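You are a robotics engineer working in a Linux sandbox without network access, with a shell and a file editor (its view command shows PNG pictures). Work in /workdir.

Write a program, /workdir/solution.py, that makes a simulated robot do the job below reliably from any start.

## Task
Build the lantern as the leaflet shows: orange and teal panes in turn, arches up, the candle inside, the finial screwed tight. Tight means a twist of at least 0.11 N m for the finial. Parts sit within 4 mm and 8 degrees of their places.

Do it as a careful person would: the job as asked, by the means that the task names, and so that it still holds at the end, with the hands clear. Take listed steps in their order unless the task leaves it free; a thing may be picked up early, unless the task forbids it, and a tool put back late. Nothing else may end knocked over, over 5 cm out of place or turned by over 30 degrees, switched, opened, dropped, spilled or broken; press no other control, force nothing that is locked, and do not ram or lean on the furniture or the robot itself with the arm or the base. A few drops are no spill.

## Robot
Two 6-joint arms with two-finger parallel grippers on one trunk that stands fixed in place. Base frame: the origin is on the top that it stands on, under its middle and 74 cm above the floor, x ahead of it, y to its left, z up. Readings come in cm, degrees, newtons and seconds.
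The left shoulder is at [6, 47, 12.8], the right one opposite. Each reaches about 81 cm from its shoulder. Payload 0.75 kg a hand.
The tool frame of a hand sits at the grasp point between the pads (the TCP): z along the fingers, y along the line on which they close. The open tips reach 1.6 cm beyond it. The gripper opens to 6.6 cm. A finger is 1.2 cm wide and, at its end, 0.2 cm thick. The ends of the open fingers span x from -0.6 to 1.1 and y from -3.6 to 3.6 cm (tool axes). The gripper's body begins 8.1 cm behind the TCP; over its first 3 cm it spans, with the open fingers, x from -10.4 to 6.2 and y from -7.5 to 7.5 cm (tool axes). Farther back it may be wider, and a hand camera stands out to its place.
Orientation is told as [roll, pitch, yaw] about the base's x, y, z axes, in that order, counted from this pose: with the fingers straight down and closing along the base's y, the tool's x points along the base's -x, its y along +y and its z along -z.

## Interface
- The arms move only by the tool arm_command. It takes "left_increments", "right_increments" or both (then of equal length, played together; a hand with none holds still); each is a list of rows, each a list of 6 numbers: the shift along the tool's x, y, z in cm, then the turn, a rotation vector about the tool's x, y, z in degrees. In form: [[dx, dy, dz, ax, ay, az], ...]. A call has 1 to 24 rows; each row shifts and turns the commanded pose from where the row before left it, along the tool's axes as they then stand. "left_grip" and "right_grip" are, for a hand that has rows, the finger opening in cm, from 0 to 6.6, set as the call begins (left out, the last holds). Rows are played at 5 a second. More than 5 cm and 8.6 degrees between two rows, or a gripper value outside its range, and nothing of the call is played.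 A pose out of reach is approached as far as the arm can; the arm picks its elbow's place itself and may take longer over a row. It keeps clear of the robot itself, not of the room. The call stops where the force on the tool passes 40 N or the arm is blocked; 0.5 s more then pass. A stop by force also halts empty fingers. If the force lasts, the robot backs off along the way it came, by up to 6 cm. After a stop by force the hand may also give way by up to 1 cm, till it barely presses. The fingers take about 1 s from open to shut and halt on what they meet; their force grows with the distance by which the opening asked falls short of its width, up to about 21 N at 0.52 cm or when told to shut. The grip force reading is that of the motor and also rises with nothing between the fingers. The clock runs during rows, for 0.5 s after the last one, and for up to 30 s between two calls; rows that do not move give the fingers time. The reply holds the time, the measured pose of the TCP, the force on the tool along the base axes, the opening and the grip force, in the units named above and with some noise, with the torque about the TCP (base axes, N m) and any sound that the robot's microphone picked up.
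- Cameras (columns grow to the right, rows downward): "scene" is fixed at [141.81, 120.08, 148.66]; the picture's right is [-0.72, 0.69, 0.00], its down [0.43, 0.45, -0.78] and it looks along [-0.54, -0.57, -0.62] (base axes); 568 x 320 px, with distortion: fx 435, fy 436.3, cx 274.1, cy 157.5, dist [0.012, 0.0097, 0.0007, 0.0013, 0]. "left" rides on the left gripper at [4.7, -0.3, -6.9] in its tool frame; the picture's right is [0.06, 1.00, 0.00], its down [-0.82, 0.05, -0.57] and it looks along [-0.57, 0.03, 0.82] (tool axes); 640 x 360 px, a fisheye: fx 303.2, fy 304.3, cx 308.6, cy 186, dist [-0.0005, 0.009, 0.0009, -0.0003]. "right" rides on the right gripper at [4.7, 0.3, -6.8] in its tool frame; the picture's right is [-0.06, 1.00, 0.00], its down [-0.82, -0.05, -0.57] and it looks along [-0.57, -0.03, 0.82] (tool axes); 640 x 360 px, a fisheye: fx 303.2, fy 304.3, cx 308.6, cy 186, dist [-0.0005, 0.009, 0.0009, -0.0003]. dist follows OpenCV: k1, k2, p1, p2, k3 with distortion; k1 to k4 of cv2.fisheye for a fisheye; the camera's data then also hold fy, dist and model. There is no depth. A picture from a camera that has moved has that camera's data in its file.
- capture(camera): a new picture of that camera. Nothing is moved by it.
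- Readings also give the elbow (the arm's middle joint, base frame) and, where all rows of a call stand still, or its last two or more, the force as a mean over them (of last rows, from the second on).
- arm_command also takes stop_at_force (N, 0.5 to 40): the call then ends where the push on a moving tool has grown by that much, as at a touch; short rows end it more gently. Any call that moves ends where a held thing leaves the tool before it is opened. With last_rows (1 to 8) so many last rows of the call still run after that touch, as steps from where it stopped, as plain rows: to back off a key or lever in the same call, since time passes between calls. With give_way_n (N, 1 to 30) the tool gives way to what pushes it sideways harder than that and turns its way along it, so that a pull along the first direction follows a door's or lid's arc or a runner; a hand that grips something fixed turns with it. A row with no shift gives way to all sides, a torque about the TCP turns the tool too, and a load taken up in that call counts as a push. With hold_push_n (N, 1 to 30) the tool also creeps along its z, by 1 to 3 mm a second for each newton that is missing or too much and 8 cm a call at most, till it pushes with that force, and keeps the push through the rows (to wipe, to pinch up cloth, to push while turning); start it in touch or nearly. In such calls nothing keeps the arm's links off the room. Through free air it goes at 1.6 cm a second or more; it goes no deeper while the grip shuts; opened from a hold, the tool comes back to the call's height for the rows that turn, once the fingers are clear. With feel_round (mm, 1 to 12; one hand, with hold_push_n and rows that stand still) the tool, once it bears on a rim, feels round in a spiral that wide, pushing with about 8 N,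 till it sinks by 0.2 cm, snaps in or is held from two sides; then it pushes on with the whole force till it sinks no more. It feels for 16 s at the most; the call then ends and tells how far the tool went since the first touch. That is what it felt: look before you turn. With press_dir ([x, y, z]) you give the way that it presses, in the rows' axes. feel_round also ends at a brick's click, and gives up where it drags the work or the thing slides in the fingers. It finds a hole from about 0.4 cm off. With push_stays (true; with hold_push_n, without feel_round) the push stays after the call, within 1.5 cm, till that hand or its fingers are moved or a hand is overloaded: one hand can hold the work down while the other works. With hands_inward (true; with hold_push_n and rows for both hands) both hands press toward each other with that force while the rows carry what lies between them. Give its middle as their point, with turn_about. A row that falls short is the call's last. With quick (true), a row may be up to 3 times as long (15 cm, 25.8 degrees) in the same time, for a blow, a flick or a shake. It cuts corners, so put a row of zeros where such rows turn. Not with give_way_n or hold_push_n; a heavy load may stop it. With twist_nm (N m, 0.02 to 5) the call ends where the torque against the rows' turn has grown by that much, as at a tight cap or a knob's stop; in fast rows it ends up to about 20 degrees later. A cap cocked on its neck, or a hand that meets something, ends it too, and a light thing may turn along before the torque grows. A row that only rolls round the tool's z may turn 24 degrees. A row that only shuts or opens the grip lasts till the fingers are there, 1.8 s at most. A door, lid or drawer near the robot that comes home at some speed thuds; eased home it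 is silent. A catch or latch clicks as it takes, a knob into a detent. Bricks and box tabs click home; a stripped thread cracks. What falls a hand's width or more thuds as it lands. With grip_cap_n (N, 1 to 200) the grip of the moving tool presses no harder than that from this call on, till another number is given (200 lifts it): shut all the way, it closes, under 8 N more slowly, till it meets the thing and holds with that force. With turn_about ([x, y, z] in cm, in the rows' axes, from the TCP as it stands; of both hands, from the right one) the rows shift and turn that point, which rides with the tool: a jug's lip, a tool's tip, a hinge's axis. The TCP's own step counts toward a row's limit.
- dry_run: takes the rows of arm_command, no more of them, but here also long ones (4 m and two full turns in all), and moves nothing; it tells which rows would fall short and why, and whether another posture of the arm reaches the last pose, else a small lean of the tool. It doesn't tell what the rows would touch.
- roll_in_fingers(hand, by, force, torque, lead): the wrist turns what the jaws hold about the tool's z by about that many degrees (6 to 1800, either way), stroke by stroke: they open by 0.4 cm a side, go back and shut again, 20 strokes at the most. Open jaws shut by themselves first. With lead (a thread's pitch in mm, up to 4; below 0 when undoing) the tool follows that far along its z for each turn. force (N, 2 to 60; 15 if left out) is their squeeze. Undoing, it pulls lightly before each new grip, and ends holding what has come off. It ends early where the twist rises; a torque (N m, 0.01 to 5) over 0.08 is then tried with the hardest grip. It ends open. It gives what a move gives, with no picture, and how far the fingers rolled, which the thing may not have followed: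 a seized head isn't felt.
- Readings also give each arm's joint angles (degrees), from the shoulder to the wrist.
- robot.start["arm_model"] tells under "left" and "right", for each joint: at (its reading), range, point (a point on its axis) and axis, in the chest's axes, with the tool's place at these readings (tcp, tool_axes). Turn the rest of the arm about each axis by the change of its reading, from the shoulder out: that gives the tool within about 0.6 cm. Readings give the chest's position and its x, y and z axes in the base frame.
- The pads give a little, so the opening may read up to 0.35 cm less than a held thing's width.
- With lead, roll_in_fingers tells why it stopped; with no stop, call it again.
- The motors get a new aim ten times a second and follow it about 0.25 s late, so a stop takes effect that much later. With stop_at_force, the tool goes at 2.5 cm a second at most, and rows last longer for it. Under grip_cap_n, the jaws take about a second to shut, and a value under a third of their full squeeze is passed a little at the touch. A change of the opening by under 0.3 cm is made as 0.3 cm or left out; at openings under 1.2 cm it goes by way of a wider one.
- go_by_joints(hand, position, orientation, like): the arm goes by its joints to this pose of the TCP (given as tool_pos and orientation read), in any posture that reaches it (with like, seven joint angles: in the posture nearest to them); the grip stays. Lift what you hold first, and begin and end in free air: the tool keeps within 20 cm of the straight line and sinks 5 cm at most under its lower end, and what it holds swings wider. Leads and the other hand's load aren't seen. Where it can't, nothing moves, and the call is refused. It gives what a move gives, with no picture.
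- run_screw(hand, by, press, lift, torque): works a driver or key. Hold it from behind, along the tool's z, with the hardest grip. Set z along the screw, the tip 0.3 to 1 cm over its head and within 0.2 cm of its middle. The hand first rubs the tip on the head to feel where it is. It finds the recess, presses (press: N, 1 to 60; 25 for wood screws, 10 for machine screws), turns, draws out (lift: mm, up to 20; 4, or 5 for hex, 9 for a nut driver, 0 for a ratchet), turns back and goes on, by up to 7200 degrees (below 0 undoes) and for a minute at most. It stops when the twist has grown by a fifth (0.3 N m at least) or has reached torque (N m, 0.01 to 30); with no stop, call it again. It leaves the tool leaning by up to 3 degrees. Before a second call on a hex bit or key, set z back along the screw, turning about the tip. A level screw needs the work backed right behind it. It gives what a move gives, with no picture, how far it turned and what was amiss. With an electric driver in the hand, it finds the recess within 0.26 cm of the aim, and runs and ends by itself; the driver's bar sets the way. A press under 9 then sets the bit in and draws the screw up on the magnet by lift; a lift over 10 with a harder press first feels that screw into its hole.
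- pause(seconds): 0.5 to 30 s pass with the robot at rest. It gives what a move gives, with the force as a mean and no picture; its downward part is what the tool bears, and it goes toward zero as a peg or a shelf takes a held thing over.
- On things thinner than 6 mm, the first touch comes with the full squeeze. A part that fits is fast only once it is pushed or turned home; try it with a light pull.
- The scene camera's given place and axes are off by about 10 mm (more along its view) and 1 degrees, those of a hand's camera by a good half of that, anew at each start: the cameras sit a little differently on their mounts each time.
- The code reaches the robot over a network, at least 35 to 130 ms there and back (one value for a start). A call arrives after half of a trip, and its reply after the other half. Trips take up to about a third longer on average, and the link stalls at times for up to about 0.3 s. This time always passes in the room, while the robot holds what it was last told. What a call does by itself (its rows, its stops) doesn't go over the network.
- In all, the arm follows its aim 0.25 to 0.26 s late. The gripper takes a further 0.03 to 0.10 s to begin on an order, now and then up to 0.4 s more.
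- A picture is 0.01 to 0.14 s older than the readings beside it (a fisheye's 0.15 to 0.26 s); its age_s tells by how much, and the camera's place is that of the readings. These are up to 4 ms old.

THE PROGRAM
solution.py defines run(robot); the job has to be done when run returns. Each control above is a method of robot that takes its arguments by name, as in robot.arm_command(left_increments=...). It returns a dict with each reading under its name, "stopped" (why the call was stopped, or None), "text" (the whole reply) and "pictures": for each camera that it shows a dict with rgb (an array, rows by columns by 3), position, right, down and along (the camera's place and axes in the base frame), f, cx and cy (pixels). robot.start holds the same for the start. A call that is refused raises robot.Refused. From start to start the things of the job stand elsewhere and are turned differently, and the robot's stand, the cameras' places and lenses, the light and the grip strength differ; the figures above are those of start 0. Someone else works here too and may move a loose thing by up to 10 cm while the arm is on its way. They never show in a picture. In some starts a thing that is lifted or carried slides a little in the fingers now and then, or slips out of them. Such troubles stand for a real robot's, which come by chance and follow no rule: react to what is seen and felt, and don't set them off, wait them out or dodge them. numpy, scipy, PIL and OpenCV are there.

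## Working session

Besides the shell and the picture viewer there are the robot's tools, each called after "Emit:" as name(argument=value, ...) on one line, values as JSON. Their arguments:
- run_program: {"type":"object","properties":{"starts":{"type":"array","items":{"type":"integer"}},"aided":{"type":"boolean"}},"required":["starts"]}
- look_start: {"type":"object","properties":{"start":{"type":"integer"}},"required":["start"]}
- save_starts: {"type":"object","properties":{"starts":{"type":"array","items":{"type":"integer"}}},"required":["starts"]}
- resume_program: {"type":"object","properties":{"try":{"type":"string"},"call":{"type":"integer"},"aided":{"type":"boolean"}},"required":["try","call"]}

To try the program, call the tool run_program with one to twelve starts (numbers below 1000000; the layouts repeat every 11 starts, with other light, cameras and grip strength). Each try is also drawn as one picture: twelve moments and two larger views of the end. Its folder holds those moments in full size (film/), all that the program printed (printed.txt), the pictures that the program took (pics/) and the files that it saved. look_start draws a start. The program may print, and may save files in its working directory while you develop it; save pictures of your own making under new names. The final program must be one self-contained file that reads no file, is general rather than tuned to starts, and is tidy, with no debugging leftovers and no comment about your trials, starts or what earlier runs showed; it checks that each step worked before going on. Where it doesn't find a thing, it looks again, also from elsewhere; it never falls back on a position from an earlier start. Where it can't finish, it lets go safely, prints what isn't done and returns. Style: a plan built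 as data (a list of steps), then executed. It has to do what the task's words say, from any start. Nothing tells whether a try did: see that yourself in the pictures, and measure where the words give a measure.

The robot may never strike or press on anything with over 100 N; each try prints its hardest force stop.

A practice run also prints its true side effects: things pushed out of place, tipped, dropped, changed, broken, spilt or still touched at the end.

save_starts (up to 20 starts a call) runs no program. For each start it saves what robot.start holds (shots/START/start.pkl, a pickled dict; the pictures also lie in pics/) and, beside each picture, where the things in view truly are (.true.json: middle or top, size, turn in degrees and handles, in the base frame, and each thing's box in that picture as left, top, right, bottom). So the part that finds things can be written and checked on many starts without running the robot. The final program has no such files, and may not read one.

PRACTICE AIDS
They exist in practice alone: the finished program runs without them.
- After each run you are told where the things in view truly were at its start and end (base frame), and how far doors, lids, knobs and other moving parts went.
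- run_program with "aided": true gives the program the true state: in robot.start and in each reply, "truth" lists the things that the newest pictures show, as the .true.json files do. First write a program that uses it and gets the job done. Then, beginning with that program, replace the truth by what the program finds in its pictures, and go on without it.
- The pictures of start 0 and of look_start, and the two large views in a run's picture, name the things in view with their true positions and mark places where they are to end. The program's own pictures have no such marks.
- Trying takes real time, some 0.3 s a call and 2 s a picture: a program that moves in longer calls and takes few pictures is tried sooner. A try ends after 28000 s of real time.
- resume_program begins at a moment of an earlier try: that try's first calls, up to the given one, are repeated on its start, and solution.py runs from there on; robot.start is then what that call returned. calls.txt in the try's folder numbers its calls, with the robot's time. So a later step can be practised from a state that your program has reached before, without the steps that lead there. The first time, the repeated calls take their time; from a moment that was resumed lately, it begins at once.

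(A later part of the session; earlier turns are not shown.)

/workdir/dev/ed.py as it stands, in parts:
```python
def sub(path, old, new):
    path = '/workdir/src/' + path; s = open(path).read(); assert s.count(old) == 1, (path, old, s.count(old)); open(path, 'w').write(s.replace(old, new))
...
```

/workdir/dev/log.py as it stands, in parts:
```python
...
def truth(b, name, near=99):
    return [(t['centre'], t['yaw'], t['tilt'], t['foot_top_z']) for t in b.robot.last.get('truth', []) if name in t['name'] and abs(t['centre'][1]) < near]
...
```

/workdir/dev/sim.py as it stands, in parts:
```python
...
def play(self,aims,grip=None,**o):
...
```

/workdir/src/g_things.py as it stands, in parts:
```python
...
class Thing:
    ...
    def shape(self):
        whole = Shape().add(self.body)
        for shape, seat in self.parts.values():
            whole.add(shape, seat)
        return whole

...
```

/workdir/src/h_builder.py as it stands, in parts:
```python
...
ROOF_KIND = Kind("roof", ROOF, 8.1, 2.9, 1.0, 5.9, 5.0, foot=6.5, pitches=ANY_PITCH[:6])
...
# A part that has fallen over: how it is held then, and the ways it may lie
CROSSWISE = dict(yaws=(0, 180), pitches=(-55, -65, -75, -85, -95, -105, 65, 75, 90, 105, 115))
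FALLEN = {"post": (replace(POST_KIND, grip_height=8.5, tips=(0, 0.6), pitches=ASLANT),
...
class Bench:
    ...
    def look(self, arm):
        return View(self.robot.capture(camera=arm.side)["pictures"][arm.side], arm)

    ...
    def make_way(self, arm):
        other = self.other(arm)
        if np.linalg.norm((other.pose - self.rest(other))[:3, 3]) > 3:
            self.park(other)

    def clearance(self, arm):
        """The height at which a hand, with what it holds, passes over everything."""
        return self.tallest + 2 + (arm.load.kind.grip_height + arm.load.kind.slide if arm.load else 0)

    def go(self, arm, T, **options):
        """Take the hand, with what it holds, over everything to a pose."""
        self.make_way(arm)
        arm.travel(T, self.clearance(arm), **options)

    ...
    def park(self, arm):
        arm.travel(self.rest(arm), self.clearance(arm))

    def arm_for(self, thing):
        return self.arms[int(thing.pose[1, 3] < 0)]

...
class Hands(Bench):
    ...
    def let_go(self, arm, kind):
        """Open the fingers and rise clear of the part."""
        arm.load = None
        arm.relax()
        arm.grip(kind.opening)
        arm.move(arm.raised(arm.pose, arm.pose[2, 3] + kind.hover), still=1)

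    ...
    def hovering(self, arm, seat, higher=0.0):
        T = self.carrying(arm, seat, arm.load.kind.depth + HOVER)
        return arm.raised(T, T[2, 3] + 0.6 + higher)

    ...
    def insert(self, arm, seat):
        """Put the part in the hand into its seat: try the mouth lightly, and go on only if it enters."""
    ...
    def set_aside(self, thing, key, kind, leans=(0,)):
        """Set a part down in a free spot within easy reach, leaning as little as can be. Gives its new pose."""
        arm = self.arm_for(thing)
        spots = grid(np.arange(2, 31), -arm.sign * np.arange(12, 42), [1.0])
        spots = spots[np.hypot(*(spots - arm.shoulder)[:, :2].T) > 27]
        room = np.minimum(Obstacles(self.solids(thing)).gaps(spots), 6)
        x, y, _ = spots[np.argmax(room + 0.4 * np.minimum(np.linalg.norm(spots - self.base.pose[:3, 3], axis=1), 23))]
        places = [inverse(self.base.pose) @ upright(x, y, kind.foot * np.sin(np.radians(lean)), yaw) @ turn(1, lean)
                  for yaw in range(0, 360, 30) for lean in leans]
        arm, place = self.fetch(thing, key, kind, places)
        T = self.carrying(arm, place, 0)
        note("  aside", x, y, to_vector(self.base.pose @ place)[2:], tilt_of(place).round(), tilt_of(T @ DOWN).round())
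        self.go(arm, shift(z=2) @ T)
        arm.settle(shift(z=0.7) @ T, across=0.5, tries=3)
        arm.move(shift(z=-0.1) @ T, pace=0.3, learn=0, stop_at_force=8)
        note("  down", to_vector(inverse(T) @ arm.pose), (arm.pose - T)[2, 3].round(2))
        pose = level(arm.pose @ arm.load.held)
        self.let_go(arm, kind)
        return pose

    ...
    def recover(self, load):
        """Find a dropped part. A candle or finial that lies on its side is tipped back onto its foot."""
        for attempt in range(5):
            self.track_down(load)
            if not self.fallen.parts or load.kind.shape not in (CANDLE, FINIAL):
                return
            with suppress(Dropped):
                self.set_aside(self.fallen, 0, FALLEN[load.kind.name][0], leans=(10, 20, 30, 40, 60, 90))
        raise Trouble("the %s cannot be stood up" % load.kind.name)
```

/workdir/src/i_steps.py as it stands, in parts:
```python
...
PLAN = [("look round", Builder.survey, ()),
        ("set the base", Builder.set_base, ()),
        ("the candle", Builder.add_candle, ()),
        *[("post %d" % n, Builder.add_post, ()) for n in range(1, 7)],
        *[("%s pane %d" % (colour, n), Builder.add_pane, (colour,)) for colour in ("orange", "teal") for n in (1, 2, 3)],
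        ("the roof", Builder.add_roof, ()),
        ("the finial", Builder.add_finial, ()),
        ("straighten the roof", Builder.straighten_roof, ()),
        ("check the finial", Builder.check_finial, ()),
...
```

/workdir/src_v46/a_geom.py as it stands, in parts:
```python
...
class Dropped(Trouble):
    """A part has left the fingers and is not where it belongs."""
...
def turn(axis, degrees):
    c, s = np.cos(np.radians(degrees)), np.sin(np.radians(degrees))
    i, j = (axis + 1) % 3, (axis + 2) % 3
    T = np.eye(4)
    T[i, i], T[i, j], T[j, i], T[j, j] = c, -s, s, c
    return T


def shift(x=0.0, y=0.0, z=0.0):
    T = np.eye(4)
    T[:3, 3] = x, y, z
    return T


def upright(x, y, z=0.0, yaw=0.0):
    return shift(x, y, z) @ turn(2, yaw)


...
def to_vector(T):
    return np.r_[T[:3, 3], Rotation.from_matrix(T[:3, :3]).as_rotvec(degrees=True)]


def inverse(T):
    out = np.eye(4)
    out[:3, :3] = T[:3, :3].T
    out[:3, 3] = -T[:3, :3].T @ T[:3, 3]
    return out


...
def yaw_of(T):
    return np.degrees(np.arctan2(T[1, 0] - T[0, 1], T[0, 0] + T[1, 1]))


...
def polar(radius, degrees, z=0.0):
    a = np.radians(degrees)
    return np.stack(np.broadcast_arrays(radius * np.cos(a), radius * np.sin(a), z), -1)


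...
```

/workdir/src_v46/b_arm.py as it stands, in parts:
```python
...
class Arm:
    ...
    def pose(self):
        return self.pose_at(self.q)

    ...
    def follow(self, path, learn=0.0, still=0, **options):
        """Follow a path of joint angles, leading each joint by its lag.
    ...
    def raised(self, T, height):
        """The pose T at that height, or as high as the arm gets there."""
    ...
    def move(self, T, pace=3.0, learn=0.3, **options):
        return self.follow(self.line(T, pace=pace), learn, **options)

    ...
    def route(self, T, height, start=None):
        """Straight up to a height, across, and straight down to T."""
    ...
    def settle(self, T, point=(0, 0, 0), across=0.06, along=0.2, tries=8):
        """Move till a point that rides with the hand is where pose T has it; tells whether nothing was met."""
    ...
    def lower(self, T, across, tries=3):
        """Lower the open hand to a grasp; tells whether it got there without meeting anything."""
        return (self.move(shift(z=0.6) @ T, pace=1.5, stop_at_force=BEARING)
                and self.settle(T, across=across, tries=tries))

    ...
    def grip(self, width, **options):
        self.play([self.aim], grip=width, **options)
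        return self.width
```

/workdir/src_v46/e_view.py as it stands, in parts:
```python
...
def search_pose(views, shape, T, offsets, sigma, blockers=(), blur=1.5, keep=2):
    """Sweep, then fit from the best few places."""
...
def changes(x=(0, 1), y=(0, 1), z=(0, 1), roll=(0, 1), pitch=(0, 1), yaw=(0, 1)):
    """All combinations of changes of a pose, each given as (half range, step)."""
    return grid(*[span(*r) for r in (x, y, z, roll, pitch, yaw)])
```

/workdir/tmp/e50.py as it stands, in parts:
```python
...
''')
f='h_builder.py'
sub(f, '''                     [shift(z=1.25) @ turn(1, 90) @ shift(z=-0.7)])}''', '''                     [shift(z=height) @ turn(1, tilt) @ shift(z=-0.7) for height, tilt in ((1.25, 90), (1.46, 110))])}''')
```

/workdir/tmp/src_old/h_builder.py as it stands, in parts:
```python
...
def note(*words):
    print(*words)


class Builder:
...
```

```bash
cd /workdir && cat src/_head.txt src/a_geom.py src/a_dev.py src/b_arm.py
```

```text
"""Build the lantern: candle, posts, orange and teal panes in turn, roof, and the finial screwed tight.

Everything is found by fitting the parts' shapes to the edges in the hand cameras' pictures. While one
hand puts a part in, the other watches from the side. The steps are listed in PLAN at the end.
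"""
import heapq
import re
from contextlib import suppress
from dataclasses import dataclass, replace
from itertools import product

import cv2
import numpy as np
from scipy.optimize import least_squares
from scipy.spatial import ConvexHull
from scipy.spatial.transform import Rotation

# ----------------------------------------------------------------------------
# Poses: 4 x 4 matrices, centimetres and degrees
# ----------------------------------------------------------------------------


class Trouble(Exception):
    """A step did not work."""


class Blocked(Trouble):
    """An arm has met something on its way."""


class Dropped(Trouble):
    """A part has left the fingers and is not where it belongs."""

    def __init__(self, load):
        super().__init__("the %s has left the hand and is not in its place" % load.kind.name)
        self.load = load


def turn(axis, degrees):
    c, s = np.cos(np.radians(degrees)), np.sin(np.radians(degrees))
    i, j = (axis + 1) % 3, (axis + 2) % 3
    T = np.eye(4)
    T[i, i], T[i, j], T[j, i], T[j, j] = c, -s, s, c
    return T


def shift(x=0.0, y=0.0, z=0.0):
    T = np.eye(4)
    T[:3, 3] = x, y, z
    return T


def upright(x, y, z=0.0, yaw=0.0):
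    return shift(x, y, z) @ turn(2, yaw)


DOWN = turn(1, 180)


def hand_pose(x, y, z, yaw=0.0, pitch=0.0):
    """Fingers down; at yaw 0 the hand's camera looks towards +x."""
    return upright(x, y, z, yaw) @ turn(1, pitch) @ DOWN


def from_vector(v):
    T = shift(*v[:3])
    T[:3, :3] = Rotation.from_rotvec(v[3:], degrees=True).as_matrix()
    return T


def to_vector(T):
    return np.r_[T[:3, 3], Rotation.from_matrix(T[:3, :3]).as_rotvec(degrees=True)]


def inverse(T):
    out = np.eye(4)
    out[:3, :3] = T[:3, :3].T
    out[:3, 3] = -T[:3, :3].T @ T[:3, 3]
    return out


def apply(T, points):
    return np.asarray(points, float) @ T[:3, :3].T + T[:3, 3]


def yaw_of(T):
    return np.degrees(np.arctan2(T[1, 0] - T[0, 1], T[0, 0] + T[1, 1]))


def wrap(angle, period=360.0):
    return (angle + period / 2) % period - period / 2


def polar(radius, degrees, z=0.0):
    a = np.radians(degrees)
    return np.stack(np.broadcast_arrays(radius * np.cos(a), radius * np.sin(a), z), -1)


def unit(v):
    return v / (np.linalg.norm(v, axis=-1, keepdims=True) + 1e-12)


def grid(*axes):
    return np.stack(np.meshgrid(*axes, indexing="ij"), -1).reshape(-1, len(axes))


def span(half, step):
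    n = int(round(half / step))
    return np.arange(-n, n + 1) * step


note_why = []
NOTES = []
def note(*words): NOTES.append(' '.join(str(w) for w in words))
def vnote(*words): pass
def vdebug(*a): pass
def tilt_of(T): return np.degrees(np.arccos(np.clip(T[2, 2], -1, 1)))
# ----------------------------------------------------------------------------
# The arms
# ----------------------------------------------------------------------------

UPPER_ARM, FOREARM, WRIST, REACH = (5.96, 30.0), 30.0, 19.97, 59.8
FINGERTIP = shift(0.25, 0.0, 1.6)          # the middle of the fingertips in the tool frame
JOINT_PLAY = np.array([0.12, 0.6, 0.4, 0.2, 0.25, 0.15])   # lag of each joint behind its aim
JOINT_LOW = np.array([-170, -100, 14, -170, -100, -171])
JOINT_HIGH = np.array([170, 68, 174, 170, 123, 171])
BEARING = 20.0                             # N; more than the joints' friction shows in free air
LEAST_ROOM, MOST_ROOM = 10.0, 23.0         # for the upper arm to lean out sideways


class Arm:
    """One arm. Poses are those of the fingertips, corrected by the calibration."""

    def __init__(self, robot, side):
        self.robot, self.side = robot, side
        self.sign = 1 if side == "right" else -1
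        chest = np.array(robot.start["chest position"])
        self.shoulder = chest + robot.start["arm_model"][side]["point"][1]
        self.room = LEAST_ROOM
        self.load = None                   # the part in the hand
        self.watching = None               # while it watches the other hand: the lantern's pose as it sees it
        self.errors = np.zeros(15)         # joint offsets, sag, turn of the camera's mount
        self.take(robot.start)
        self.aim = self.q.copy()
        picture = robot.start["pictures"][side]
        eye = shift(*picture["position"])
        eye[:3, :3] = Rotation.from_matrix(np.c_[picture["right"], picture["down"], picture["along"]]).as_matrix()
        self.eye = inverse(self.pose) @ eye   # the camera, seen from the fingertips

    def forward(self, q):
        s = self.sign
        return (shift(*self.shoulder) @ turn(2, s * q[0]) @ turn(1, q[1])
                @ shift(UPPER_ARM[0], 0, UPPER_ARM[1]) @ turn(1, q[2]) @ shift(z=FOREARM)
                @ turn(2, s * q[3]) @ turn(1, q[4]) @ turn(2, s * q[5]) @ shift(z=WRIST))

    def backward(self, T):
        """Joint angles for a tool pose as the motors read it; None if out of reach."""
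        w = T[:3, 3] - WRIST * T[:3, 2] - self.shoulder
        a, b, d = np.hypot(*UPPER_ARM), FOREARM, np.linalg.norm(w)
        if not 8 < d < a + b:
            return None
        bend = np.degrees(np.arctan2(*UPPER_ARM))
        waist = np.degrees(np.arctan2(w[1], w[0]))
        elbow = np.degrees(np.arccos((d * d - a * a - b * b) / (2 * a * b))) + bend
        lift = np.degrees(np.arctan2(np.hypot(w[0], w[1]), w[2])
                          - np.arccos((d * d + a * a - b * b) / (2 * a * d))) - bend
        M = (turn(2, waist) @ turn(1, lift + elbow))[:3, :3].T @ T[:3, :3]
        roll, pitch, spin = np.degrees([np.arctan2(M[1, 2], M[0, 2]), np.arccos(np.clip(M[2, 2], -1, 1)),
                                        np.arctan2(M[2, 1], -M[2, 0])])
        s = self.sign
        return np.array([s * waist, lift, elbow, s * roll, pitch, s * spin])

    def true_joints(self, q, errors):
        upper, fore, hand = np.sin(np.radians([q[1] + 11, q[1] + q[2], q[1] + q[2] + q[4]]))
        sag = errors[6:9] * [(upper + fore) / 2, fore, hand]
        return q + errors[:6] + [0, sag[0], sag[1], 0, sag[2], 0]

    def pose_at(self, q, errors=None):
        e = self.errors if errors is None else errors
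        return self.forward(self.true_joints(q, e)) @ FINGERTIP @ from_vector(e[9:])

    def joints_for(self, T):
        """Joint readings that put the fingertips at T; None if out of reach."""
        true = self.backward(T @ inverse(FINGERTIP @ from_vector(self.errors[9:])))
        if true is None:
            return None
        q = true
        for _ in range(2):
            q = q + true - self.true_joints(q, self.errors)
        return q if np.all(q > JOINT_LOW) and np.all(q < JOINT_HIGH) and self.lean(q) < self.room else None

    @staticmethod
    def lean(q):
        """How far the top of the upper arm stands out sideways behind the shoulder."""
        waist, lift = np.radians(q[:2])
        return -UPPER_ARM[1] * np.sin(lift) * np.sin(waist) + 3.5 * abs(np.cos(waist))

    @property
    def pose(self):
        return self.pose_at(self.q)

    def take(self, reply):
        """Take in the readings of a reply."""
        T = shift(*reply[self.side + "_tool_pos"])
        T[:3, :3] = Rotation.from_euler("xyz", reply[self.side + "_orientation"], degrees=True).as_matrix()
        told = np.delete(reply[self.side + "_joint angles"], 2)
        finer = self.backward(T @ DOWN)
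        self.q = told if finer is None else told + np.clip(wrap(finer - told), -0.06, 0.06)
        self.width = reply[self.side + "_gripper_width"]
        self.reply = reply

    def row(self, start, end):
        return to_vector(inverse(self.forward(start)) @ self.forward(end)).tolist()

    def play(self, aims, grip=None, **options):
        """Send joint aims as rows, cut to the length that a row may have."""
        rows, last = [], self.aim
        for aim in aims:
            step = self.row(last, aim)
            n = int(max(np.linalg.norm(step[:3]) / 4.5, np.linalg.norm(step[3:]) / 7.8)) + 1
            for q in np.linspace(last, aim, n + 1)[1:]:
                rows.append((self.row(last, q), q))
                last = q
        if grip is not None:
            options[self.side + "_grip"] = float(grip)
        for k in range(0, len(rows), 24):
            part = rows[k:k + 24]
            self.take(self.robot.arm_command(**{self.side + "_increments": [r for r, _ in part]}, **options))
            self.aim = part[-1][1]
            stopped = self.reply["stopped"] or np.abs(self.aim - self.q).max() > 12
            if stopped:
                self.aim = self.q.copy()
            if self.load and self.width < self.load.kind.width / 3:
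                load, self.load = self.load, None
                raise Dropped(load)
            if stopped:
                return False
        return True

    def need(self, T):
        q = self.joints_for(T)
        if q is None:
            raise Trouble("a place is out of the %s arm's reach" % self.side)
        return q

    def follow(self, path, learn=0.0, still=0, **options):
        """Follow a path of joint angles, leading each joint by its lag.

        With learn, that share of the error at the end corrects the aim (in free air only).
        """
        aims, last, lead = [], self.q, np.zeros(6)
        for q in path:
            lead = np.clip(lead + q - last, -JOINT_PLAY, JOINT_PLAY)
            aims.append(q + lead)
            last = q
        done = self.play(aims + aims[-1:] * still, **options)
        if done and learn:
            miss = last - self.q
            small = np.clip(miss, -JOINT_PLAY - 0.3, JOINT_PLAY + 0.3)
            self.aim = self.aim - learn * small - 0.9 * (miss - small)
        return done

    def line(self, T, start=None, pace=3.0, height=None):
        """Joint angles along the straight line to T; with a height, along an arc as near that height as can be."""
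        A = self.pose if start is None else start
        first, last = self.q if start is None else self.need(A), self.need(T)
        way, swing = T[:3, 3] - A[:3, 3], np.abs(last - first)[[0, 3, 4, 5]].max()
        widening = 0.2 * np.linalg.norm(way) + 0.06 * swing   # of the gap to the mast, from an end that is close to it

        def joints_at(share):
            between = first + share * (last - first)
            P, point = self.pose_at(between), A[:3, 3] + share * way
            if height is None:
                P[:3, 3] = point
            else:
                gaps = mast_gap(A) + share * widening, mast_gap(T) + (1 - share) * widening
                P = self.raised(clear_of_mast(P, min(MAST_GAP, *gaps)), max(height, point[2]))
            q = self.joints_for(P)
            return between if q is None else q

        def up_to(a, qa, b, qb):
            if b - a < 0.02 or np.linalg.norm((self.forward(qa) - self.forward(qb))[:3, 3]) < 1.7 * pace:
                return [qb]
            middle = joints_at((a + b) / 2)
            return up_to(a, qa, (a + b) / 2, middle) + up_to((a + b) / 2, middle, b, qb)

        n = int(max(np.linalg.norm(way) / pace, swing / (2.2 * pace))) + 1
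        shares = (1 - np.cos(np.linspace(0, np.pi, n + 1 + (n > 1)))) / 2
        joints = [first, *map(joints_at, shares[1:-1]), last]
        return [q for stretch in zip(shares, joints, shares[1:], joints[1:]) for q in up_to(*stretch)]

    def raised(self, T, height):
        """The pose T at that height, or as high as the arm gets there."""
        wrist = apply(T, [0, 0, -WRIST - FINGERTIP[2, 3]]) - self.shoulder
        top = min(height - T[2, 3], np.sqrt(max(REACH ** 2 - wrist[0] ** 2 - wrist[1] ** 2, 0)) - wrist[2])
        for rise in np.arange(top, min(top, 0) - 0.1, -0.5):
            if self.joints_for(shift(z=rise) @ T) is not None:
                return shift(z=rise) @ T
        return T

    def move(self, T, pace=3.0, learn=0.3, **options):
        return self.follow(self.line(T, pace=pace), learn, **options)

    def ascent(self, T, height):
        """The poses from T up to a height; at the end of its reach the arm has to draw in to get there."""
        top = max(T, self.raised(T, height), key=lambda P: P[2, 3])
        inward = (self.shoulder - top[:3, 3]) * [1, 1, 0]
        if top[2, 3] > height - 0.5 or np.linalg.norm(inward) < 40:
            return [T, top]
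        inner = self.raised(clear_of_mast(shift(*7 * unit(inward)) @ top), height)
        return [T, top] + [inner] * (self.joints_for(inner) is not None)

    def route(self, T, height, start=None):
        """Straight up to a height, across, and straight down to T."""
        out, back = self.ascent(self.pose if start is None else start, height), self.ascent(T, height)[::-1]
        if len(out) == len(back) == 3 and np.linalg.norm((T - out[0])[:3, 3]) < 7:
            out, back = out[:2], back[1:]
        stops, path = out + back, []
        for A, B in zip(stops, stops[1:]):
            if np.abs(B - A).max() > 0.05 or B is stops[-1]:
                vertical = np.abs(B - A)[:2].max() < 0.01
                path += self.line(B, A if path else start, height=None if vertical else height)
        return path

    def travel(self, T, height, **options):
        if not self.follow(self.route(T, height), 0.3, **options):
            raise Blocked("the %s arm was stopped on its way" % self.side)

    def gets_to(self, T, height):
        """Ask the robot whether its own body is in the way of a pose."""
        route = self.route(T, height)
        aims = [self.aim] + route[::-(len(route) // 20 + 1)][::-1]
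        rows = [self.row(a, b) for a, b in zip(aims, aims[1:])]
        short = re.search(r"short: row([^(]*)", self.robot.dry_run(**{self.side + "_increments": rows})["text"])
        return not short or str(len(rows)) not in re.findall(r"\d+", short.group(1))

    def settle(self, T, point=(0, 0, 0), across=0.06, along=0.2, tries=8):
        """Move till a point that rides with the hand is where pose T has it; tells whether nothing was met."""
        for _ in range(tries):
            free = self.move(T) and self.reply[self.side + "_wrist_force"][2] < BEARING
            miss = apply(self.pose, point) - apply(T, point)
            if not free or np.hypot(*miss[:2]) < across and abs(miss[2]) < along:
                break
        return free

    def lower(self, T, across, tries=3):
        """Lower the open hand to a grasp; tells whether it got there without meeting anything."""
        return (self.move(shift(z=0.6) @ T, pace=1.5, stop_at_force=BEARING)
                and self.settle(T, across=across, tries=tries))

    def spin(self, angle, pace=7.5, **options):
        """Turn the last joint alone to an angle."""
        goal = self.sign * angle
        steps = np.linspace(self.aim[5], goal, int(abs(goal - self.aim[5]) / pace) + 2)[1:]
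        return self.play([np.r_[self.aim[:5], a] for a in steps], **options)

    @property
    def angle(self):
        """The aim of the last joint, counted clockwise as seen from the wrist."""
        return self.sign * self.aim[5]

    @property
    def twist(self):
        """The torque that opposes a clockwise turn of a hand that points down."""
        return self.reply[self.side + "_torque"][2]

    def relax(self):
        """Stop pushing: aim at where the arm stands."""
        self.play([self.q])

    def grip(self, width, **options):
        self.play([self.aim], grip=width, **options)
        return self.width
```

```bash
cd /workdir && cat src/g_things.py src/g_tz_find.py; cat tmp/stand.py; cat dev/inject.py; cat dev/main.py; cat dev/build.sh
```

```text
# ----------------------------------------------------------------------------
# The things on the table, and how a hand keeps clear of them
# ----------------------------------------------------------------------------


class Thing:
    """A thing that stands on the table, with the parts that stand in it."""

    def __init__(self, name, body, symmetry, parts=(), pose=None):
        self.name, self.body, self.symmetry, self.pose = name, body, symmetry, pose
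        self.parts = dict(parts)           # key: (shape, seat)

    def shape(self):
        whole = Shape().add(self.body)
        for shape, seat in self.parts.values():
            whole.add(shape, seat)
        return whole

    def pose_of(self, key):
        """The pose of one of its parts, or its own."""
        return self.pose if key is None else self.pose @ self.parts[key][1]

    def remove(self, key):
        if key is None:
            self.pose = None
        else:
            del self.parts[key]

    def restore(self, key, shape, pose):
        if key is None:
            self.pose = pose
        else:
            self.parts[key] = shape, inverse(self.pose) @ pose

    def top(self):
        return self.shape().lines[:, 2].max(initial=0)

    def solids(self, grow=0.0, body=True, without=()):
        own = [(self.body, np.eye(4))] * body + [part for key, part in self.parts.items() if key not in without]
        return [] if self.pose is None else [s for shape, seat in own
                                             for s in moved_solids(self.pose @ seat, shape.solids, grow)]


def hand_points(width):
    """Points on the outside of the fingers and on the underside of the gripper's body."""
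    depth = np.arange(0.0, 9.7, 1.2)
    across = width / 2 + 0.2 + 0.51 * depth + 2.0 * (depth > 4.6)
    fingers = [np.c_[x * (0.55 + 0.36 * depth), y * np.minimum(across, 7.5), -depth] for x in (-1, 0, 1) for y in (-1, 1)]
    body = grid(np.linspace(-10.6, 6, 9), np.linspace(-7.5, 7.5, 9), [-9.7])
    return np.vstack(fingers + [body[(np.abs(body[:, 0]) < 3) | (np.abs(body[:, 1]) < 4)]])


class Obstacles:
    def __init__(self, solids):
        self.planes = np.vstack(solids)
        self.starts = np.cumsum([0] + [len(s) for s in solids[:-1]])

    def gaps(self, points):
        """How far each point is from the nearest solid."""
        return np.concatenate([np.maximum.reduceat(some @ self.planes[:, :3].T - self.planes[:, 3], self.starts, 1).min(1)
                               for some in np.array_split(points, len(points) // 500 + 1)])


HAND_HULL = faces(hand_points(6.6), hand_points(6.6) - [0, 0, 8])
MAST_GAP = 1.5


def mast_gap(T):
    """How far a hand at T is from the mast."""
    axis = grid([0.0], [0.0], np.arange(10, 50, 2))
    return Obstacles([HAND_HULL]).gaps(apply(inverse(T), axis)).min() - MAST_RADIUS


def clear_of_mast(T, gap=MAST_GAP):
    """The hand's pose T, shifted away from the mast if it comes too near."""
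    while mast_gap(T) < gap:
        T = shift(*0.3 * unit(T[:2, 3])) @ T
    return T


def level(T):
    return upright(T[0, 3], T[1, 3], 0, yaw_of(T))


def from_above(T, points):
    """Whether the fingers of a hand at T point downward and close level, with its points clear of the table."""
    return T[2, 2] < -0.6 and abs(T[2, 1]) < 0.135 and np.min(apply(T, points)[:, 2] + 0.13 * points[:, 2]) > -0.3


def awkwardness(arm, T, heights, points, obstacles):
    """How unfit the pose T is for the arm, when the hand has to rise from it by these heights."""
    if not from_above(T, points):
        return np.inf
    cost = 0.0
    for height in heights:
        q = arm.joints_for(shift(z=height) @ T)
        if q is None or arm.lean(q) > arm.room - 0.7 or q[2] < 24 or q[4] > JOINT_HIGH[4] - 6:
            return np.inf
        cost = max(cost, (q[5] / 110) ** 2 + (max(abs(q[5]) - 150, 0) / 6) ** 2 + (max(50 - q[2], 0) / 12) ** 2)
    gaps = np.min([obstacles.gaps(apply(P, points)) for P in (T, shift(z=2) @ T, shift(z=4) @ T, T @ shift(z=-8))], 0)
    if gaps.min() < -0.3:
        return np.inf
    return cost + 4 * np.sum(np.sort(np.maximum(1.2 - gaps, 0))[-3:] ** 2) + 400 * (gaps.min() < 0)


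# ----------------------------------------------------------------------------
# Finding things on the table
# ----------------------------------------------------------------------------

CELL = 0.4


def radius_of(shape):
    return np.hypot(*shape.lines[:, :2].T).max()


def colour_chart(views, points):
    """How surely every view that shows a point sees something coloured there (0 to 1)."""
    chart = np.full(len(points), np.nan)
    for view in views:
        seen = view.shows(points, MAST.solids) & (unit(view.eye - points)[:, 2] > 0.6)
        if seen.any():
            c = view.colours(points[seen])
            chart[seen] = np.fmin(chart[seen], np.clip((np.ptp(c, axis=1) / (c.max(1) + 0.1) - 0.1) / 0.12, 0, 1))
    return np.nan_to_num(chart, nan=0.4)


def peaks(rating, apart, count):
    """The indices of the best cells of a chart that lie some cells apart."""
    rating, out = rating.copy(), []
    for _ in range(count):
        i, j = np.unravel_index(rating.argmax(), rating.shape)
        out.append((i, j))
        rating[max(i - apart, 0):i + apart + 1, max(j - apart, 0):j + apart + 1] = -np.inf
    return out


def by_colour(views, shape, yaws, xs, ys, free):
    """Likely poses of a coloured thing, from its footprint."""
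    chart = colour_chart(views, grid(xs, ys, [0.5])).reshape(len(xs), len(ys)).astype(np.float32)
    cells, ratings = span(radius_of(shape) + 2.5, CELL), []
    for yaw in yaws:
        gaps = Obstacles(moved_solids(turn(2, yaw), shape.solids)).gaps(grid(cells, cells, [0.15]))
        inner, rim = gaps < 0, (gaps > 0.5) & (gaps < 2)
        mask = (inner / inner.sum() - 0.8 * rim / rim.sum()).reshape(len(cells), -1).astype(np.float32)
        ratings.append(cv2.filter2D(chart, -1, mask, borderType=cv2.BORDER_REPLICATE))
    best, rating = np.argmax(ratings, 0), np.where(free, np.max(ratings, 0), -1)
    return [upright(xs[i], ys[j], 0, yaws[best[i, j]]) for i, j in peaks(rating, 5, 5)
            if rating[i, j] > max(0.3, rating.max() - 0.25)]


def by_outline(views, shape, yaws, xs, ys, free, blockers):
    """Likely places of a small thing, from its outline in each view."""
    ratings = np.zeros((len(yaws), len(views), *free.shape))
    for (i, j), (k, view) in product(grid(np.arange(0, len(xs), 12), np.arange(0, len(ys), 12)), enumerate(views)):
        tile = np.s_[i:i + 12, j:j + 12]
        places = grid(xs[tile[0]], ys[tile[1]], [0.0])
        middle, seen = places.mean(0), view.shows(places + [0, 0, 2], blockers) & (unit(view.eye - places)[:, 2] > 0.6)
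        for yaw, rating in zip(yaws, ratings[:, k]) if free[tile].any() and seen.mean() > 0.3 else ():
            T = upright(*middle, yaw)
            found = view.sweep(shape, T, np.c_[apply(inverse(T), places), 0 * places], blur=1.5, points=60)
            rating[tile] = (seen * found).reshape(rating[tile].shape)
    rating = np.linalg.norm([[cv2.dilate(r, np.ones((5, 5))) + 0.1 * r for r in turned] for turned in ratings], 4, axis=1).max(0)
    return [upright(xs[i], ys[j]) for i, j in peaks(np.where(free, rating, -1), 6, 5)]


def confirm(views, shape, T, symmetry, blockers, within=1.5):
    """Fit a guess in the views that show it best. Gives the share of edges found, and the sightings."""
    worth = np.array([len(view.visible(shape, T, blockers)) / np.linalg.norm(view.eye - T[:3, 3]) for view in views])
    offsets = changes((within, 0.25), (within, 0.25), yaw=(8 * bool(symmetry), 2))
    sigma = [1, 1, 0.3, 0.7, 0.7, 3 if symmetry else 0]
    fits = [(views[k], search_pose([views[k]], shape, T, offsets, sigma, blockers, 2.0))
            for k in np.argsort(-worth)[:3] if worth[k] > 0.5 * worth.max()]
    return (np.mean([fit.share for _, fit in fits]) if fits else 0.0), fits


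def find(thing, views, low, high, others):
    """Search a stretch of the table for a thing. Gives the share of its edges found, and the sightings."""
    xs, ys = (np.arange(a, b, CELL) for a, b in zip(low, high))
    shape, obstacles = thing.shape(), Obstacles(others)
    free, small = (obstacles.gaps(grid(xs, ys, [0.5])) > 1).reshape(len(xs), len(ys)), radius_of(shape) < 5.5
    yaws = np.arange(0, np.clip(thing.symmetry, 1, 180), 20 if small else 4)
    guesses = by_colour(views, shape, yaws, xs, ys, free) if thing.symmetry else []
    if small:
        guesses += by_outline(views, shape, yaws, xs, ys, free, others)
        guesses = [upright(*T[:3, 3], yaw) for T in guesses for yaw in yaws]
    elif thing.pose is not None:           # of turns that look alike, the one that it had
        turns = [yaw_of(inverse(T) @ thing.pose) for T in guesses]
        guesses = [T @ turn(2, a - wrap(a, min(thing.symmetry, 180))) for T, a in zip(guesses, turns)]
    guesses += [T @ turn(2, 180) for T in guesses if thing.symmetry > 180]
    results = [confirm(views, shape, T, thing.symmetry, others) for T in guesses]
    results = [(share, fits) for share, fits in results if sum(fit.count for _, fit in fits) > 45
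               and obstacles.gaps(np.array([apply(fit.pose, [0, 0, 0.5]) for _, fit in fits])).min() > 0.5]
    vnote("  find", thing.name, [(round(float(s), 2), to_vector(f[0][1].pose)[[0, 1, 5]].round(1).tolist(), [x.count for _, x in f]) for s, f in sorted(results, key=lambda r: -r[0])[:4]])
    return max(results, key=lambda result: result[0], default=(0.0, []))


def room_beside(arm, views):
    """How far the upper arm may lean out: a wall may stand where the table ends."""
    ends, out = [], np.arange(48, 72, 0.25)
    for view in views:
        lines = np.stack([grid([x], -arm.sign * out, [0.0]) for x in np.arange(18, 33)])
        lines = lines[[view.shows(line[:64]).all() for line in lines]]
        if len(lines) >= 5:
            c = np.log(view.colours(lines) + 0.05)
            step = np.median(np.linalg.norm(c[:, 4:] - c[:, :-4], axis=2), 0)
            if step.max() > 0.2:
                ends.append(out[2:-2][np.argmax(step > max(0.2, 0.4 * step.max()))])
    if -arm.sign * arm.robot.start["pictures"]["scene"]["position"][1] > abs(arm.shoulder[1]) + MOST_ROOM:
        return MOST_ROOM                   # the scene camera looks in from that side
    return np.clip(np.median(ends) - abs(arm.shoulder[1]) - 0.5, LEAST_ROOM, 15.0) if ends else LEAST_ROOM


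def tints(views, rack):
    """How much more teal than orange each pane in the rack looks."""
    seen = {key: [] for key in rack.parts}
    glass = grid(span(1.5, 0.3), [0.0], np.arange(2, 9, 0.4))
    for view in views:
        fit = search_pose([view], rack.shape(), rack.pose, changes((2, 0.25), (2, 0.25)), [1, 1, 0.5, 1, 1, 2], blur=2.0)
        placed = Thing(rack.name, rack.body, rack.symmetry, rack.parts, fit.pose)
        for key, (_, seat) in rack.parts.items() if fit.share > 0.55 else ():
            points = apply(fit.pose @ seat, glass)
            facing = np.abs(unit(view.eye - points) @ fit.pose[:3, 1]) > 0.2
            points = points[facing & view.shows(points, placed.solids(0.1, without=[key]))]
            if len(points):
                c = view.colours(points)
                seen[key] += list((c[:, 2] - c[:, 0]) / (c.sum(1) + 0.05))
    return {key: np.percentile(values, 70) for key, values in seen.items() if len(values) > 20}
def main(robot):
    b = Builder(robot); CUR[1:] = [b]
    b.perform(Builder.survey, ()); save(b, 'survey')
    rng = np.random.default_rng(int(abs(b.base.pose[0, 3]) * 1000))
    for thing, kind in ((b.finial, FINIAL_KIND), (b.finial, FINIAL_KIND), (b.candle, CANDLE_KIND), (b.finial, FINIAL_KIND)):
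        note('-- tip', kind.name)
        try:
            here = inverse(b.base.pose) @ thing.pose
            arm, _ = b.fetch(thing, None, kind, [here]); load = arm.load
            spots = grid(np.arange(4, 28), -arm.sign * np.arange(10, 40), [1.0]); spots = spots[np.hypot(*(spots - arm.shoulder)[:, :2].T) > 22]
            room = Obstacles(b.solids()).gaps(spots); spots = spots[room > min(5, room.max() - 0.5)]
            for _ in range(300):
                s = spots[rng.integers(len(spots))]; T = hand_pose(s[0], s[1], 6 + 3 * rng.random(), 360 * rng.random(), -50)
                if awkwardness(arm, T, (0, 6), hand_points(6), Obstacles(b.solids())) < 6 and arm.gets_to(T, 20): break
            b.go(arm, T, still=1); arm.load = None; arm.grip(6.6); arm.play([arm.aim] * 5); b.park(arm)
            b.look(arm); before = truth(b, kind.name); n = robot.n
            b.recover(load); b.park(arm); b.look(arm)
            print(kind.name, 'calls', n, robot.n, 'before', [(t[0], t[2]) for t in before], 'after', [(t[0], t[2]) for t in truth(b, kind.name)], 'believed', thing.pose[:2, 3].round(1))
        except Trouble as e:
            note(traceback.format_exc()); print(kind.name, robot.n, 'TROUBLE', e); b.give_up(); b.fallen.parts = {}
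            if thing.pose is None: break
        save(b, kind.name)
    print([n[:90] for n in NOTES if 'STOPPED' in n or 'MISSED' in n])
# fault injection (dev only): open the fingers on purpose to practise the recovery
INJ = {'the candle': 1.0, 'post 1': 14, 'post 2': 'home', 'post 4': 5, 'orange pane 1': 14, 'teal pane 1': 4, 'the roof': 3}
_insert = Hands.insert
def insert(self, arm, seat):
    step = [n for n in NOTES if '--' in n[:6]][-1].split('-- ')[1]
    h = INJ.pop(step, None)
    if h is None: return _insert(self, arm, seat)
    load = arm.load; self.watch(arm, seat)
    if h == 'home': arm.move(shift(z=0.8) @ arm.pose)
    else:
        spots = grid(np.arange(2, 31), -arm.sign * np.arange(8, 42), [1.0]); spots = spots[np.hypot(*(spots - arm.shoulder)[:, :2].T) > 25]
        T = load.origin @ inverse(load.held)
        poses = [shift(*(s - load.origin[:3, 3])[:2], h) @ T for s in spots]
        ok = np.array([arm.joints_for(P) is not None and arm.joints_for(arm.raised(P, 24)) is not None for P in poses])
        room = Obstacles(self.solids()).gaps(spots) * ok
        note('  INJECT', spots[room.argmax()], room.max())
        arm.travel(poses[room.argmax()], self.clearance(arm))
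    arm.grip(min(load.kind.opening + 1, 6.6)); arm.play([arm.aim] * 5); arm.move(arm.raised(arm.pose, arm.pose[2, 3] + load.kind.hover + 2)); arm.grip(0)
Hands.insert = insert
def main(robot):
    b = Builder(robot); go_on(b, 0)
def go_on(b, first):
    CUR[1:] = [b]
    for k, (name, step, args) in list(enumerate(PLAN))[first:]:
        note('--', name)
        try: b.perform(step, args)
        except Trouble: note(traceback.format_exc()); b.give_up(); raise
        b.step = k; save(b, name)
    print('DONE', [n for n in NOTES if 'TROUBLE' in n or 'STOPPED' in n and 'torque' not in n])
#!/bin/bash
cd /workdir; cat src/a_geom.py src/a_dev.py src/[b-y]_*.py dev/log.py dev/main.py $1 > solution.py; python -c "import ast;ast.parse(open('solution.py').read())"
```

```bash
cd /workdir && cat dev/log.py && cat dev/ed.py && cat dev/final.py
```

```text
# ---- development harness ----
import pickle, copy, traceback, time
np.set_printoptions(suppress=True, precision=2, linewidth=170)
LOG = dict(calls=[], views=[], states=[])
class Proxy:
    def __init__(s, robot, first=0): s._r, s.n, s.last = robot, first, robot.start; s.start, s.Refused = robot.start, robot.Refused
    def __getattr__(s, name):
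        def call(**kw):
            r = getattr(s._r, name)(**kw); s.n += 1
            LOG['calls'].append((s.n, name, kw, {k: v for k, v in r.items() if k != 'pictures'}))
            s.last = r
            if r.get('stopped'): note('  STOPPED', r['stopped'])
            odd = [l for l in r['text'].split('\n') if l and not l.startswith(('left_', 'right_', 'time', 'chest', 'truth', 'left joints', 'right joints'))]
            if odd and name != 'capture': LOG.setdefault('odd', []).append((s.n, odd))
            return r
        return call
_init, _fit = View.__init__, fit_pose
def _init2(self, picture, arm):
    _init(self, picture, arm)
    self.rec = dict(n=getattr(arm.robot, 'n', 0), side=arm.side, q=self.q, width=self.width, errors=arm.errors.copy(), eye=arm.eye.copy(), fits=[], shoulder=arm.shoulder,
                    pic={k: v for k, v in picture.items() if k != 'rgb'}, truth=getattr(arm.robot, 'last', {}).get('truth'))
    self.rec['load'] = arm.load and (arm.load.kind.name, arm.load.held.copy())
    LOG['views'].append(self.rec)
def fit_pose(views, shape, T, *a, **k):
    f = _fit(views, shape, T, *a, **k)
    name = [n for n, s in globals().items() if s is shape]
    for v in views: v.rec['fits'].append((name[0] if name else None, inverse(v.camera) @ f.pose, f.share, f.count))
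    return f
View.__init__ = _init2
def dump(): pickle.dump(LOG, open('log.pkl', 'wb')); open('notes.txt', 'w').write('\n'.join(NOTES) + '\n')
def note(*words): NOTES.append(('%d' % CUR[0].n) + ' '.join(str(w) for w in words))
CUR = []; EMPTY = Shape()
vnote = note
def vdebug(views, shape, T, fit, blockers):
  for view in views: view.rec['debug'] = dict(hand=view.hand, shape=dict(shape.__dict__), T=T, pose=fit.pose, share=fit.share, blockers=[b.astype(np.float32) for b in blockers], lantern=(CUR[1].base.pose, {k: ([n for n, g in globals().items() if g is s][0], t) for k, (s, t) in CUR[1].base.parts.items()}))
def _plain(o, memo):
    if isinstance(o, (Arm, Thing, Builder)):
        if id(o) not in memo:
            memo[id(o)] = d = {'__cls': type(o).__name__}; d.update({k: _plain(v, memo) for k, v in o.__dict__.items()})
        return memo[id(o)]
    if isinstance(o, Proxy): return '__robot'
    if isinstance(o, (Shape, Kind)): return '__g' + ([n for n, g in globals().items() if g is o] + ['EMPTY'])[0]
    if isinstance(o, (list, tuple)): return type(o)(_plain(x, memo) for x in o)
    if isinstance(o, dict): return {k: _plain(v, memo) for k, v in o.items() if k != 'pictures'}
    if isinstance(o, View): return None
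    return o
def _rich(o, memo, robot):
    if isinstance(o, dict) and '__cls' in o:
        if id(o) not in memo:
            c = globals()[o['__cls']]; memo[id(o)] = x = c.__new__(c); x.__dict__.update({k: _rich(v, memo, robot) for k, v in o.items() if k != '__cls'})
        return memo[id(o)]
    if isinstance(o, str) and o == '__robot': return robot
    if isinstance(o, str) and o.startswith('__g'): return globals()[o[3:]]
    if isinstance(o, (list, tuple)): return type(o)(_rich(x, memo, robot) for x in o)
    if isinstance(o, dict): return {k: _rich(v, memo, robot) for k, v in o.items()}
    return o
def save(b, tag):
    LOG['states'].append((b.robot.n, tag, pickle.dumps(_plain(b, {})))); NOTES.append('== state %d %s t=%.0f' % (b.robot.n, tag, max(a.reply['time'] for a in b.arms)))
def restore(robot, run, n, start='*'):
    import glob
    S = pickle.load(open(glob.glob('/workdir/runs/%03d_start%s/log.pkl' % (run, start))[0], 'rb'))['states']; robot.n = n
    return _rich(pickle.loads([s for s in S if s[0] == n][-1][2]), {}, robot)
def truth(b, name, near=99):
    return [(t['centre'], t['yaw'], t['tilt'], t['foot_top_z']) for t in b.robot.last.get('truth', []) if name in t['name'] and abs(t['centre'][1]) < near]
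def extra(arm): return [l for l in arm.reply['text'].split('\n') if not l.startswith(('left_', 'right_', 'time', 'chest', 'left joints', 'right joints'))]
def run(robot):
    robot = Proxy(robot); CUR[:] = [robot]; LOG['start'] = dict(robot.start, pictures={k: {a: c for a, c in p.items() if a != 'rgb'} for k, p in robot.start['pictures'].items()})
    try: main(robot)
    except Exception: note(traceback.format_exc()); print([n for n in NOTES if '--' in n[:6]][-1:], traceback.format_exc()[-260:])
    finally: dump()
def sub(path, old, new):
    path = '/workdir/src/' + path; s = open(path).read(); assert s.count(old) == 1, (path, old, s.count(old)); open(path, 'w').write(s.replace(old, new))
def between(path, first, last, new):
    """replace from first up to (not including) last"""
    path = '/workdir/src/' + path; s = open(path).read(); i = s.index(first); j = s.index(last, i + 1) if last else len(s); open(path, 'w').write(s[:i] + new + s[j:])
"""build the tidy single file: python dev/final.py [out]"""
import ast, glob, re, sys, collections
head = open('/workdir/src/_head.txt').read()
text = head + ''.join(open(f).read().rstrip('\n') + '\n\n\n' for f in sorted(glob.glob('/workdir/src/[a-y]_*.py')) if 'a_dev' not in f)
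drop = set()
for n in ast.walk(ast.parse(text)):
    if isinstance(n, ast.Expr) and isinstance(n.value, ast.Call) and getattr(n.value.func, 'id', '') in ('note', 'vnote', 'vdebug'):
        drop |= set(range(n.lineno, n.end_lineno + 1))
text = ''.join(l for i, l in enumerate(text.splitlines(True), 1) if i not in drop)
text = re.sub(r'\n{4,}', '\n\n\n', text).rstrip('\n') + '\n'
tree = ast.parse(text)
used = collections.Counter([n.id for n in ast.walk(tree) if isinstance(n, ast.Name) and isinstance(n.ctx, ast.Load)] + [n.attr for n in ast.walk(tree) if isinstance(n, ast.Attribute) and isinstance(n.ctx, ast.Load)])
for n in ast.walk(tree):
    if isinstance(n, (ast.FunctionDef, ast.ClassDef)) and not used[n.name] and not n.name.startswith('__') and n.name != 'run': print('unused def', n.name)
    if isinstance(n, (ast.Import, ast.ImportFrom)):
        for a in n.names:
            if not used[a.asname or a.name]: print('unused import', a.name)
    if isinstance(n, ast.Attribute) and isinstance(n.ctx, ast.Store) and not used[n.attr]: print('unused attr', n.attr)
    if isinstance(n, ast.FunctionDef):
        loads = {m.id for m in ast.walk(n) if isinstance(m, ast.Name) and isinstance(m.ctx, ast.Load)}
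        for m in ast.walk(n):
            if isinstance(m, ast.Name) and isinstance(m.ctx, ast.Store) and m.id not in loads and m.id not in ('_', 'attempt'): print('unused local', n.name, m.id)
            if isinstance(m, ast.arg) and m.arg not in loads and m.arg != 'self': print('unused arg', n.name, m.arg)
for n in tree.body:
    for m in ast.walk(n) if isinstance(n, ast.Assign) else ():
        if isinstance(m, ast.Name) and isinstance(m.ctx, ast.Store) and not used[m.id]: print('unused global', m.id)
print(len(text.splitlines()), 'lines; longest', max(map(len, text.splitlines())), '; over 125:', sum(len(l) > 125 for l in text.splitlines()))
assert not re.search(r'truth|note\(|pickle|open\(', text)
open(sys.argv[1] if len(sys.argv) > 1 else '/workdir/solution.py', 'w').write(text)
```

```bash
cd /workdir && cat > tmp/e52.py <<'EOF'
import sys; sys.path.insert(0, 'dev')
from ed import *
sub('h_builder.py', "pitches=(-55, -65, -75,", "pitches=(-65, -75,")
sub('h_builder.py', '''        """Set a part down in a free spot within easy reach, leaning as little as can be. Gives its new pose."""
''', '''        """Set a part down in a free spot within easy reach, leaning as little as can be. Gives its new pose.

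        If it has to be laid down, it points at the shoulder, which allows a better grasp next time.
        """
''')
sub('h_builder.py', '''        places = [inverse(self.base.pose) @ upright(x, y, kind.foot * np.sin(np.radians(lean)), yaw) @ turn(1, lean)
                  for yaw in range(0, 360, 30) for lean in leans]
''', '''        inward = np.degrees(np.arctan2(arm.shoulder[1] - y, arm.shoulder[0] - x))
        places = [inverse(self.base.pose) @ upright(x, y, kind.foot * np.sin(np.radians(lean)), inward + yaw) @ turn(1, lean)
                  for yaw in range(-150, 210, 30) for lean in leans if lean < 90 or abs(yaw) <= 30]
''')
sub('h_builder.py', "leans=(10, 20, 30, 40, 60, 90)", "leans=(10, 20, 30, 40, 90)")
EOF
python tmp/e52.py && cat > tmp/perch.py <<'EOF'
# dev injection: drop the finial once on its way; perch the roof after tightening
DROPPED = []
_set = Builder.set_on_stud
def set_on_stud(self, arm, seat):
    rng = np.random.default_rng(int(abs(self.rack.pose[0, 3]) * 1000))
    if DROPPED: return _set(self, arm, seat)
    DROPPED.append(1)
    path = arm.route(self.hovering(arm, seat), self.clearance(arm)); k = rng.integers(1, max(len(path) * 2 // 3, 2))
    self.make_way(arm); arm.follow(path[:k + 1], still=1); note('  INJECT drop', k, len(path), arm.pose[:3, 3]); print('drop at', arm.pose[:3, 3].round())
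    load, arm.load = arm.load, None; arm.grip(4.5); arm.play([arm.aim] * 3); arm.grip(0)
    raise Dropped(load)
Builder.set_on_stud = set_on_stud
def perch(self):
    rng = np.random.default_rng(int(abs(self.rack.pose[0, 3]) * 1000)); arm = self.arm_for(self.base)
    grasp = ROOF_KIND.grasp(60 * arm.sign - yaw_of(self.roof.pose), 0)
    self.go(arm, arm.raised(self.roof.pose @ grasp, self.tallest + 1.5), still=1, grip=ROOF_KIND.opening)
    fit = search_pose([self.look(arm)], self.roof.shape(), self.roof.pose, changes((1, 0.15), (1, 0.15), yaw=(8, 2)), [0.5, 0.5, 0.3, 0.7, 0.7, 5])
    arm.lower(fit.pose @ grasp, 0.07, 4); arm.grip(0)
    T = fit.pose @ grasp; arm.move(shift(z=1.8) @ T, pace=0.5, still=1)
    change = turn(2, rng.choice([-14, 14])) if rng.random() < 0.35 else shift(*polar(0.75, 360 * rng.random()))
    T = fit.pose @ change @ grasp
    arm.settle(shift(z=1.6) @ T, across=0.1, tries=3); arm.move(shift(z=0.9) @ T, pace=0.3, learn=0, still=1)
    self.let_go(arm, ROOF_KIND); self.look(arm); print('perch', to_vector(change).round(1), truth(self, 'roof')); self.park(arm)
PLAN.insert([p[0] for p in PLAN].index('straighten the roof'), ('perch', perch, ()))
EOF
dev/build.sh tmp/perch.py
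```

```text
(no output)
```

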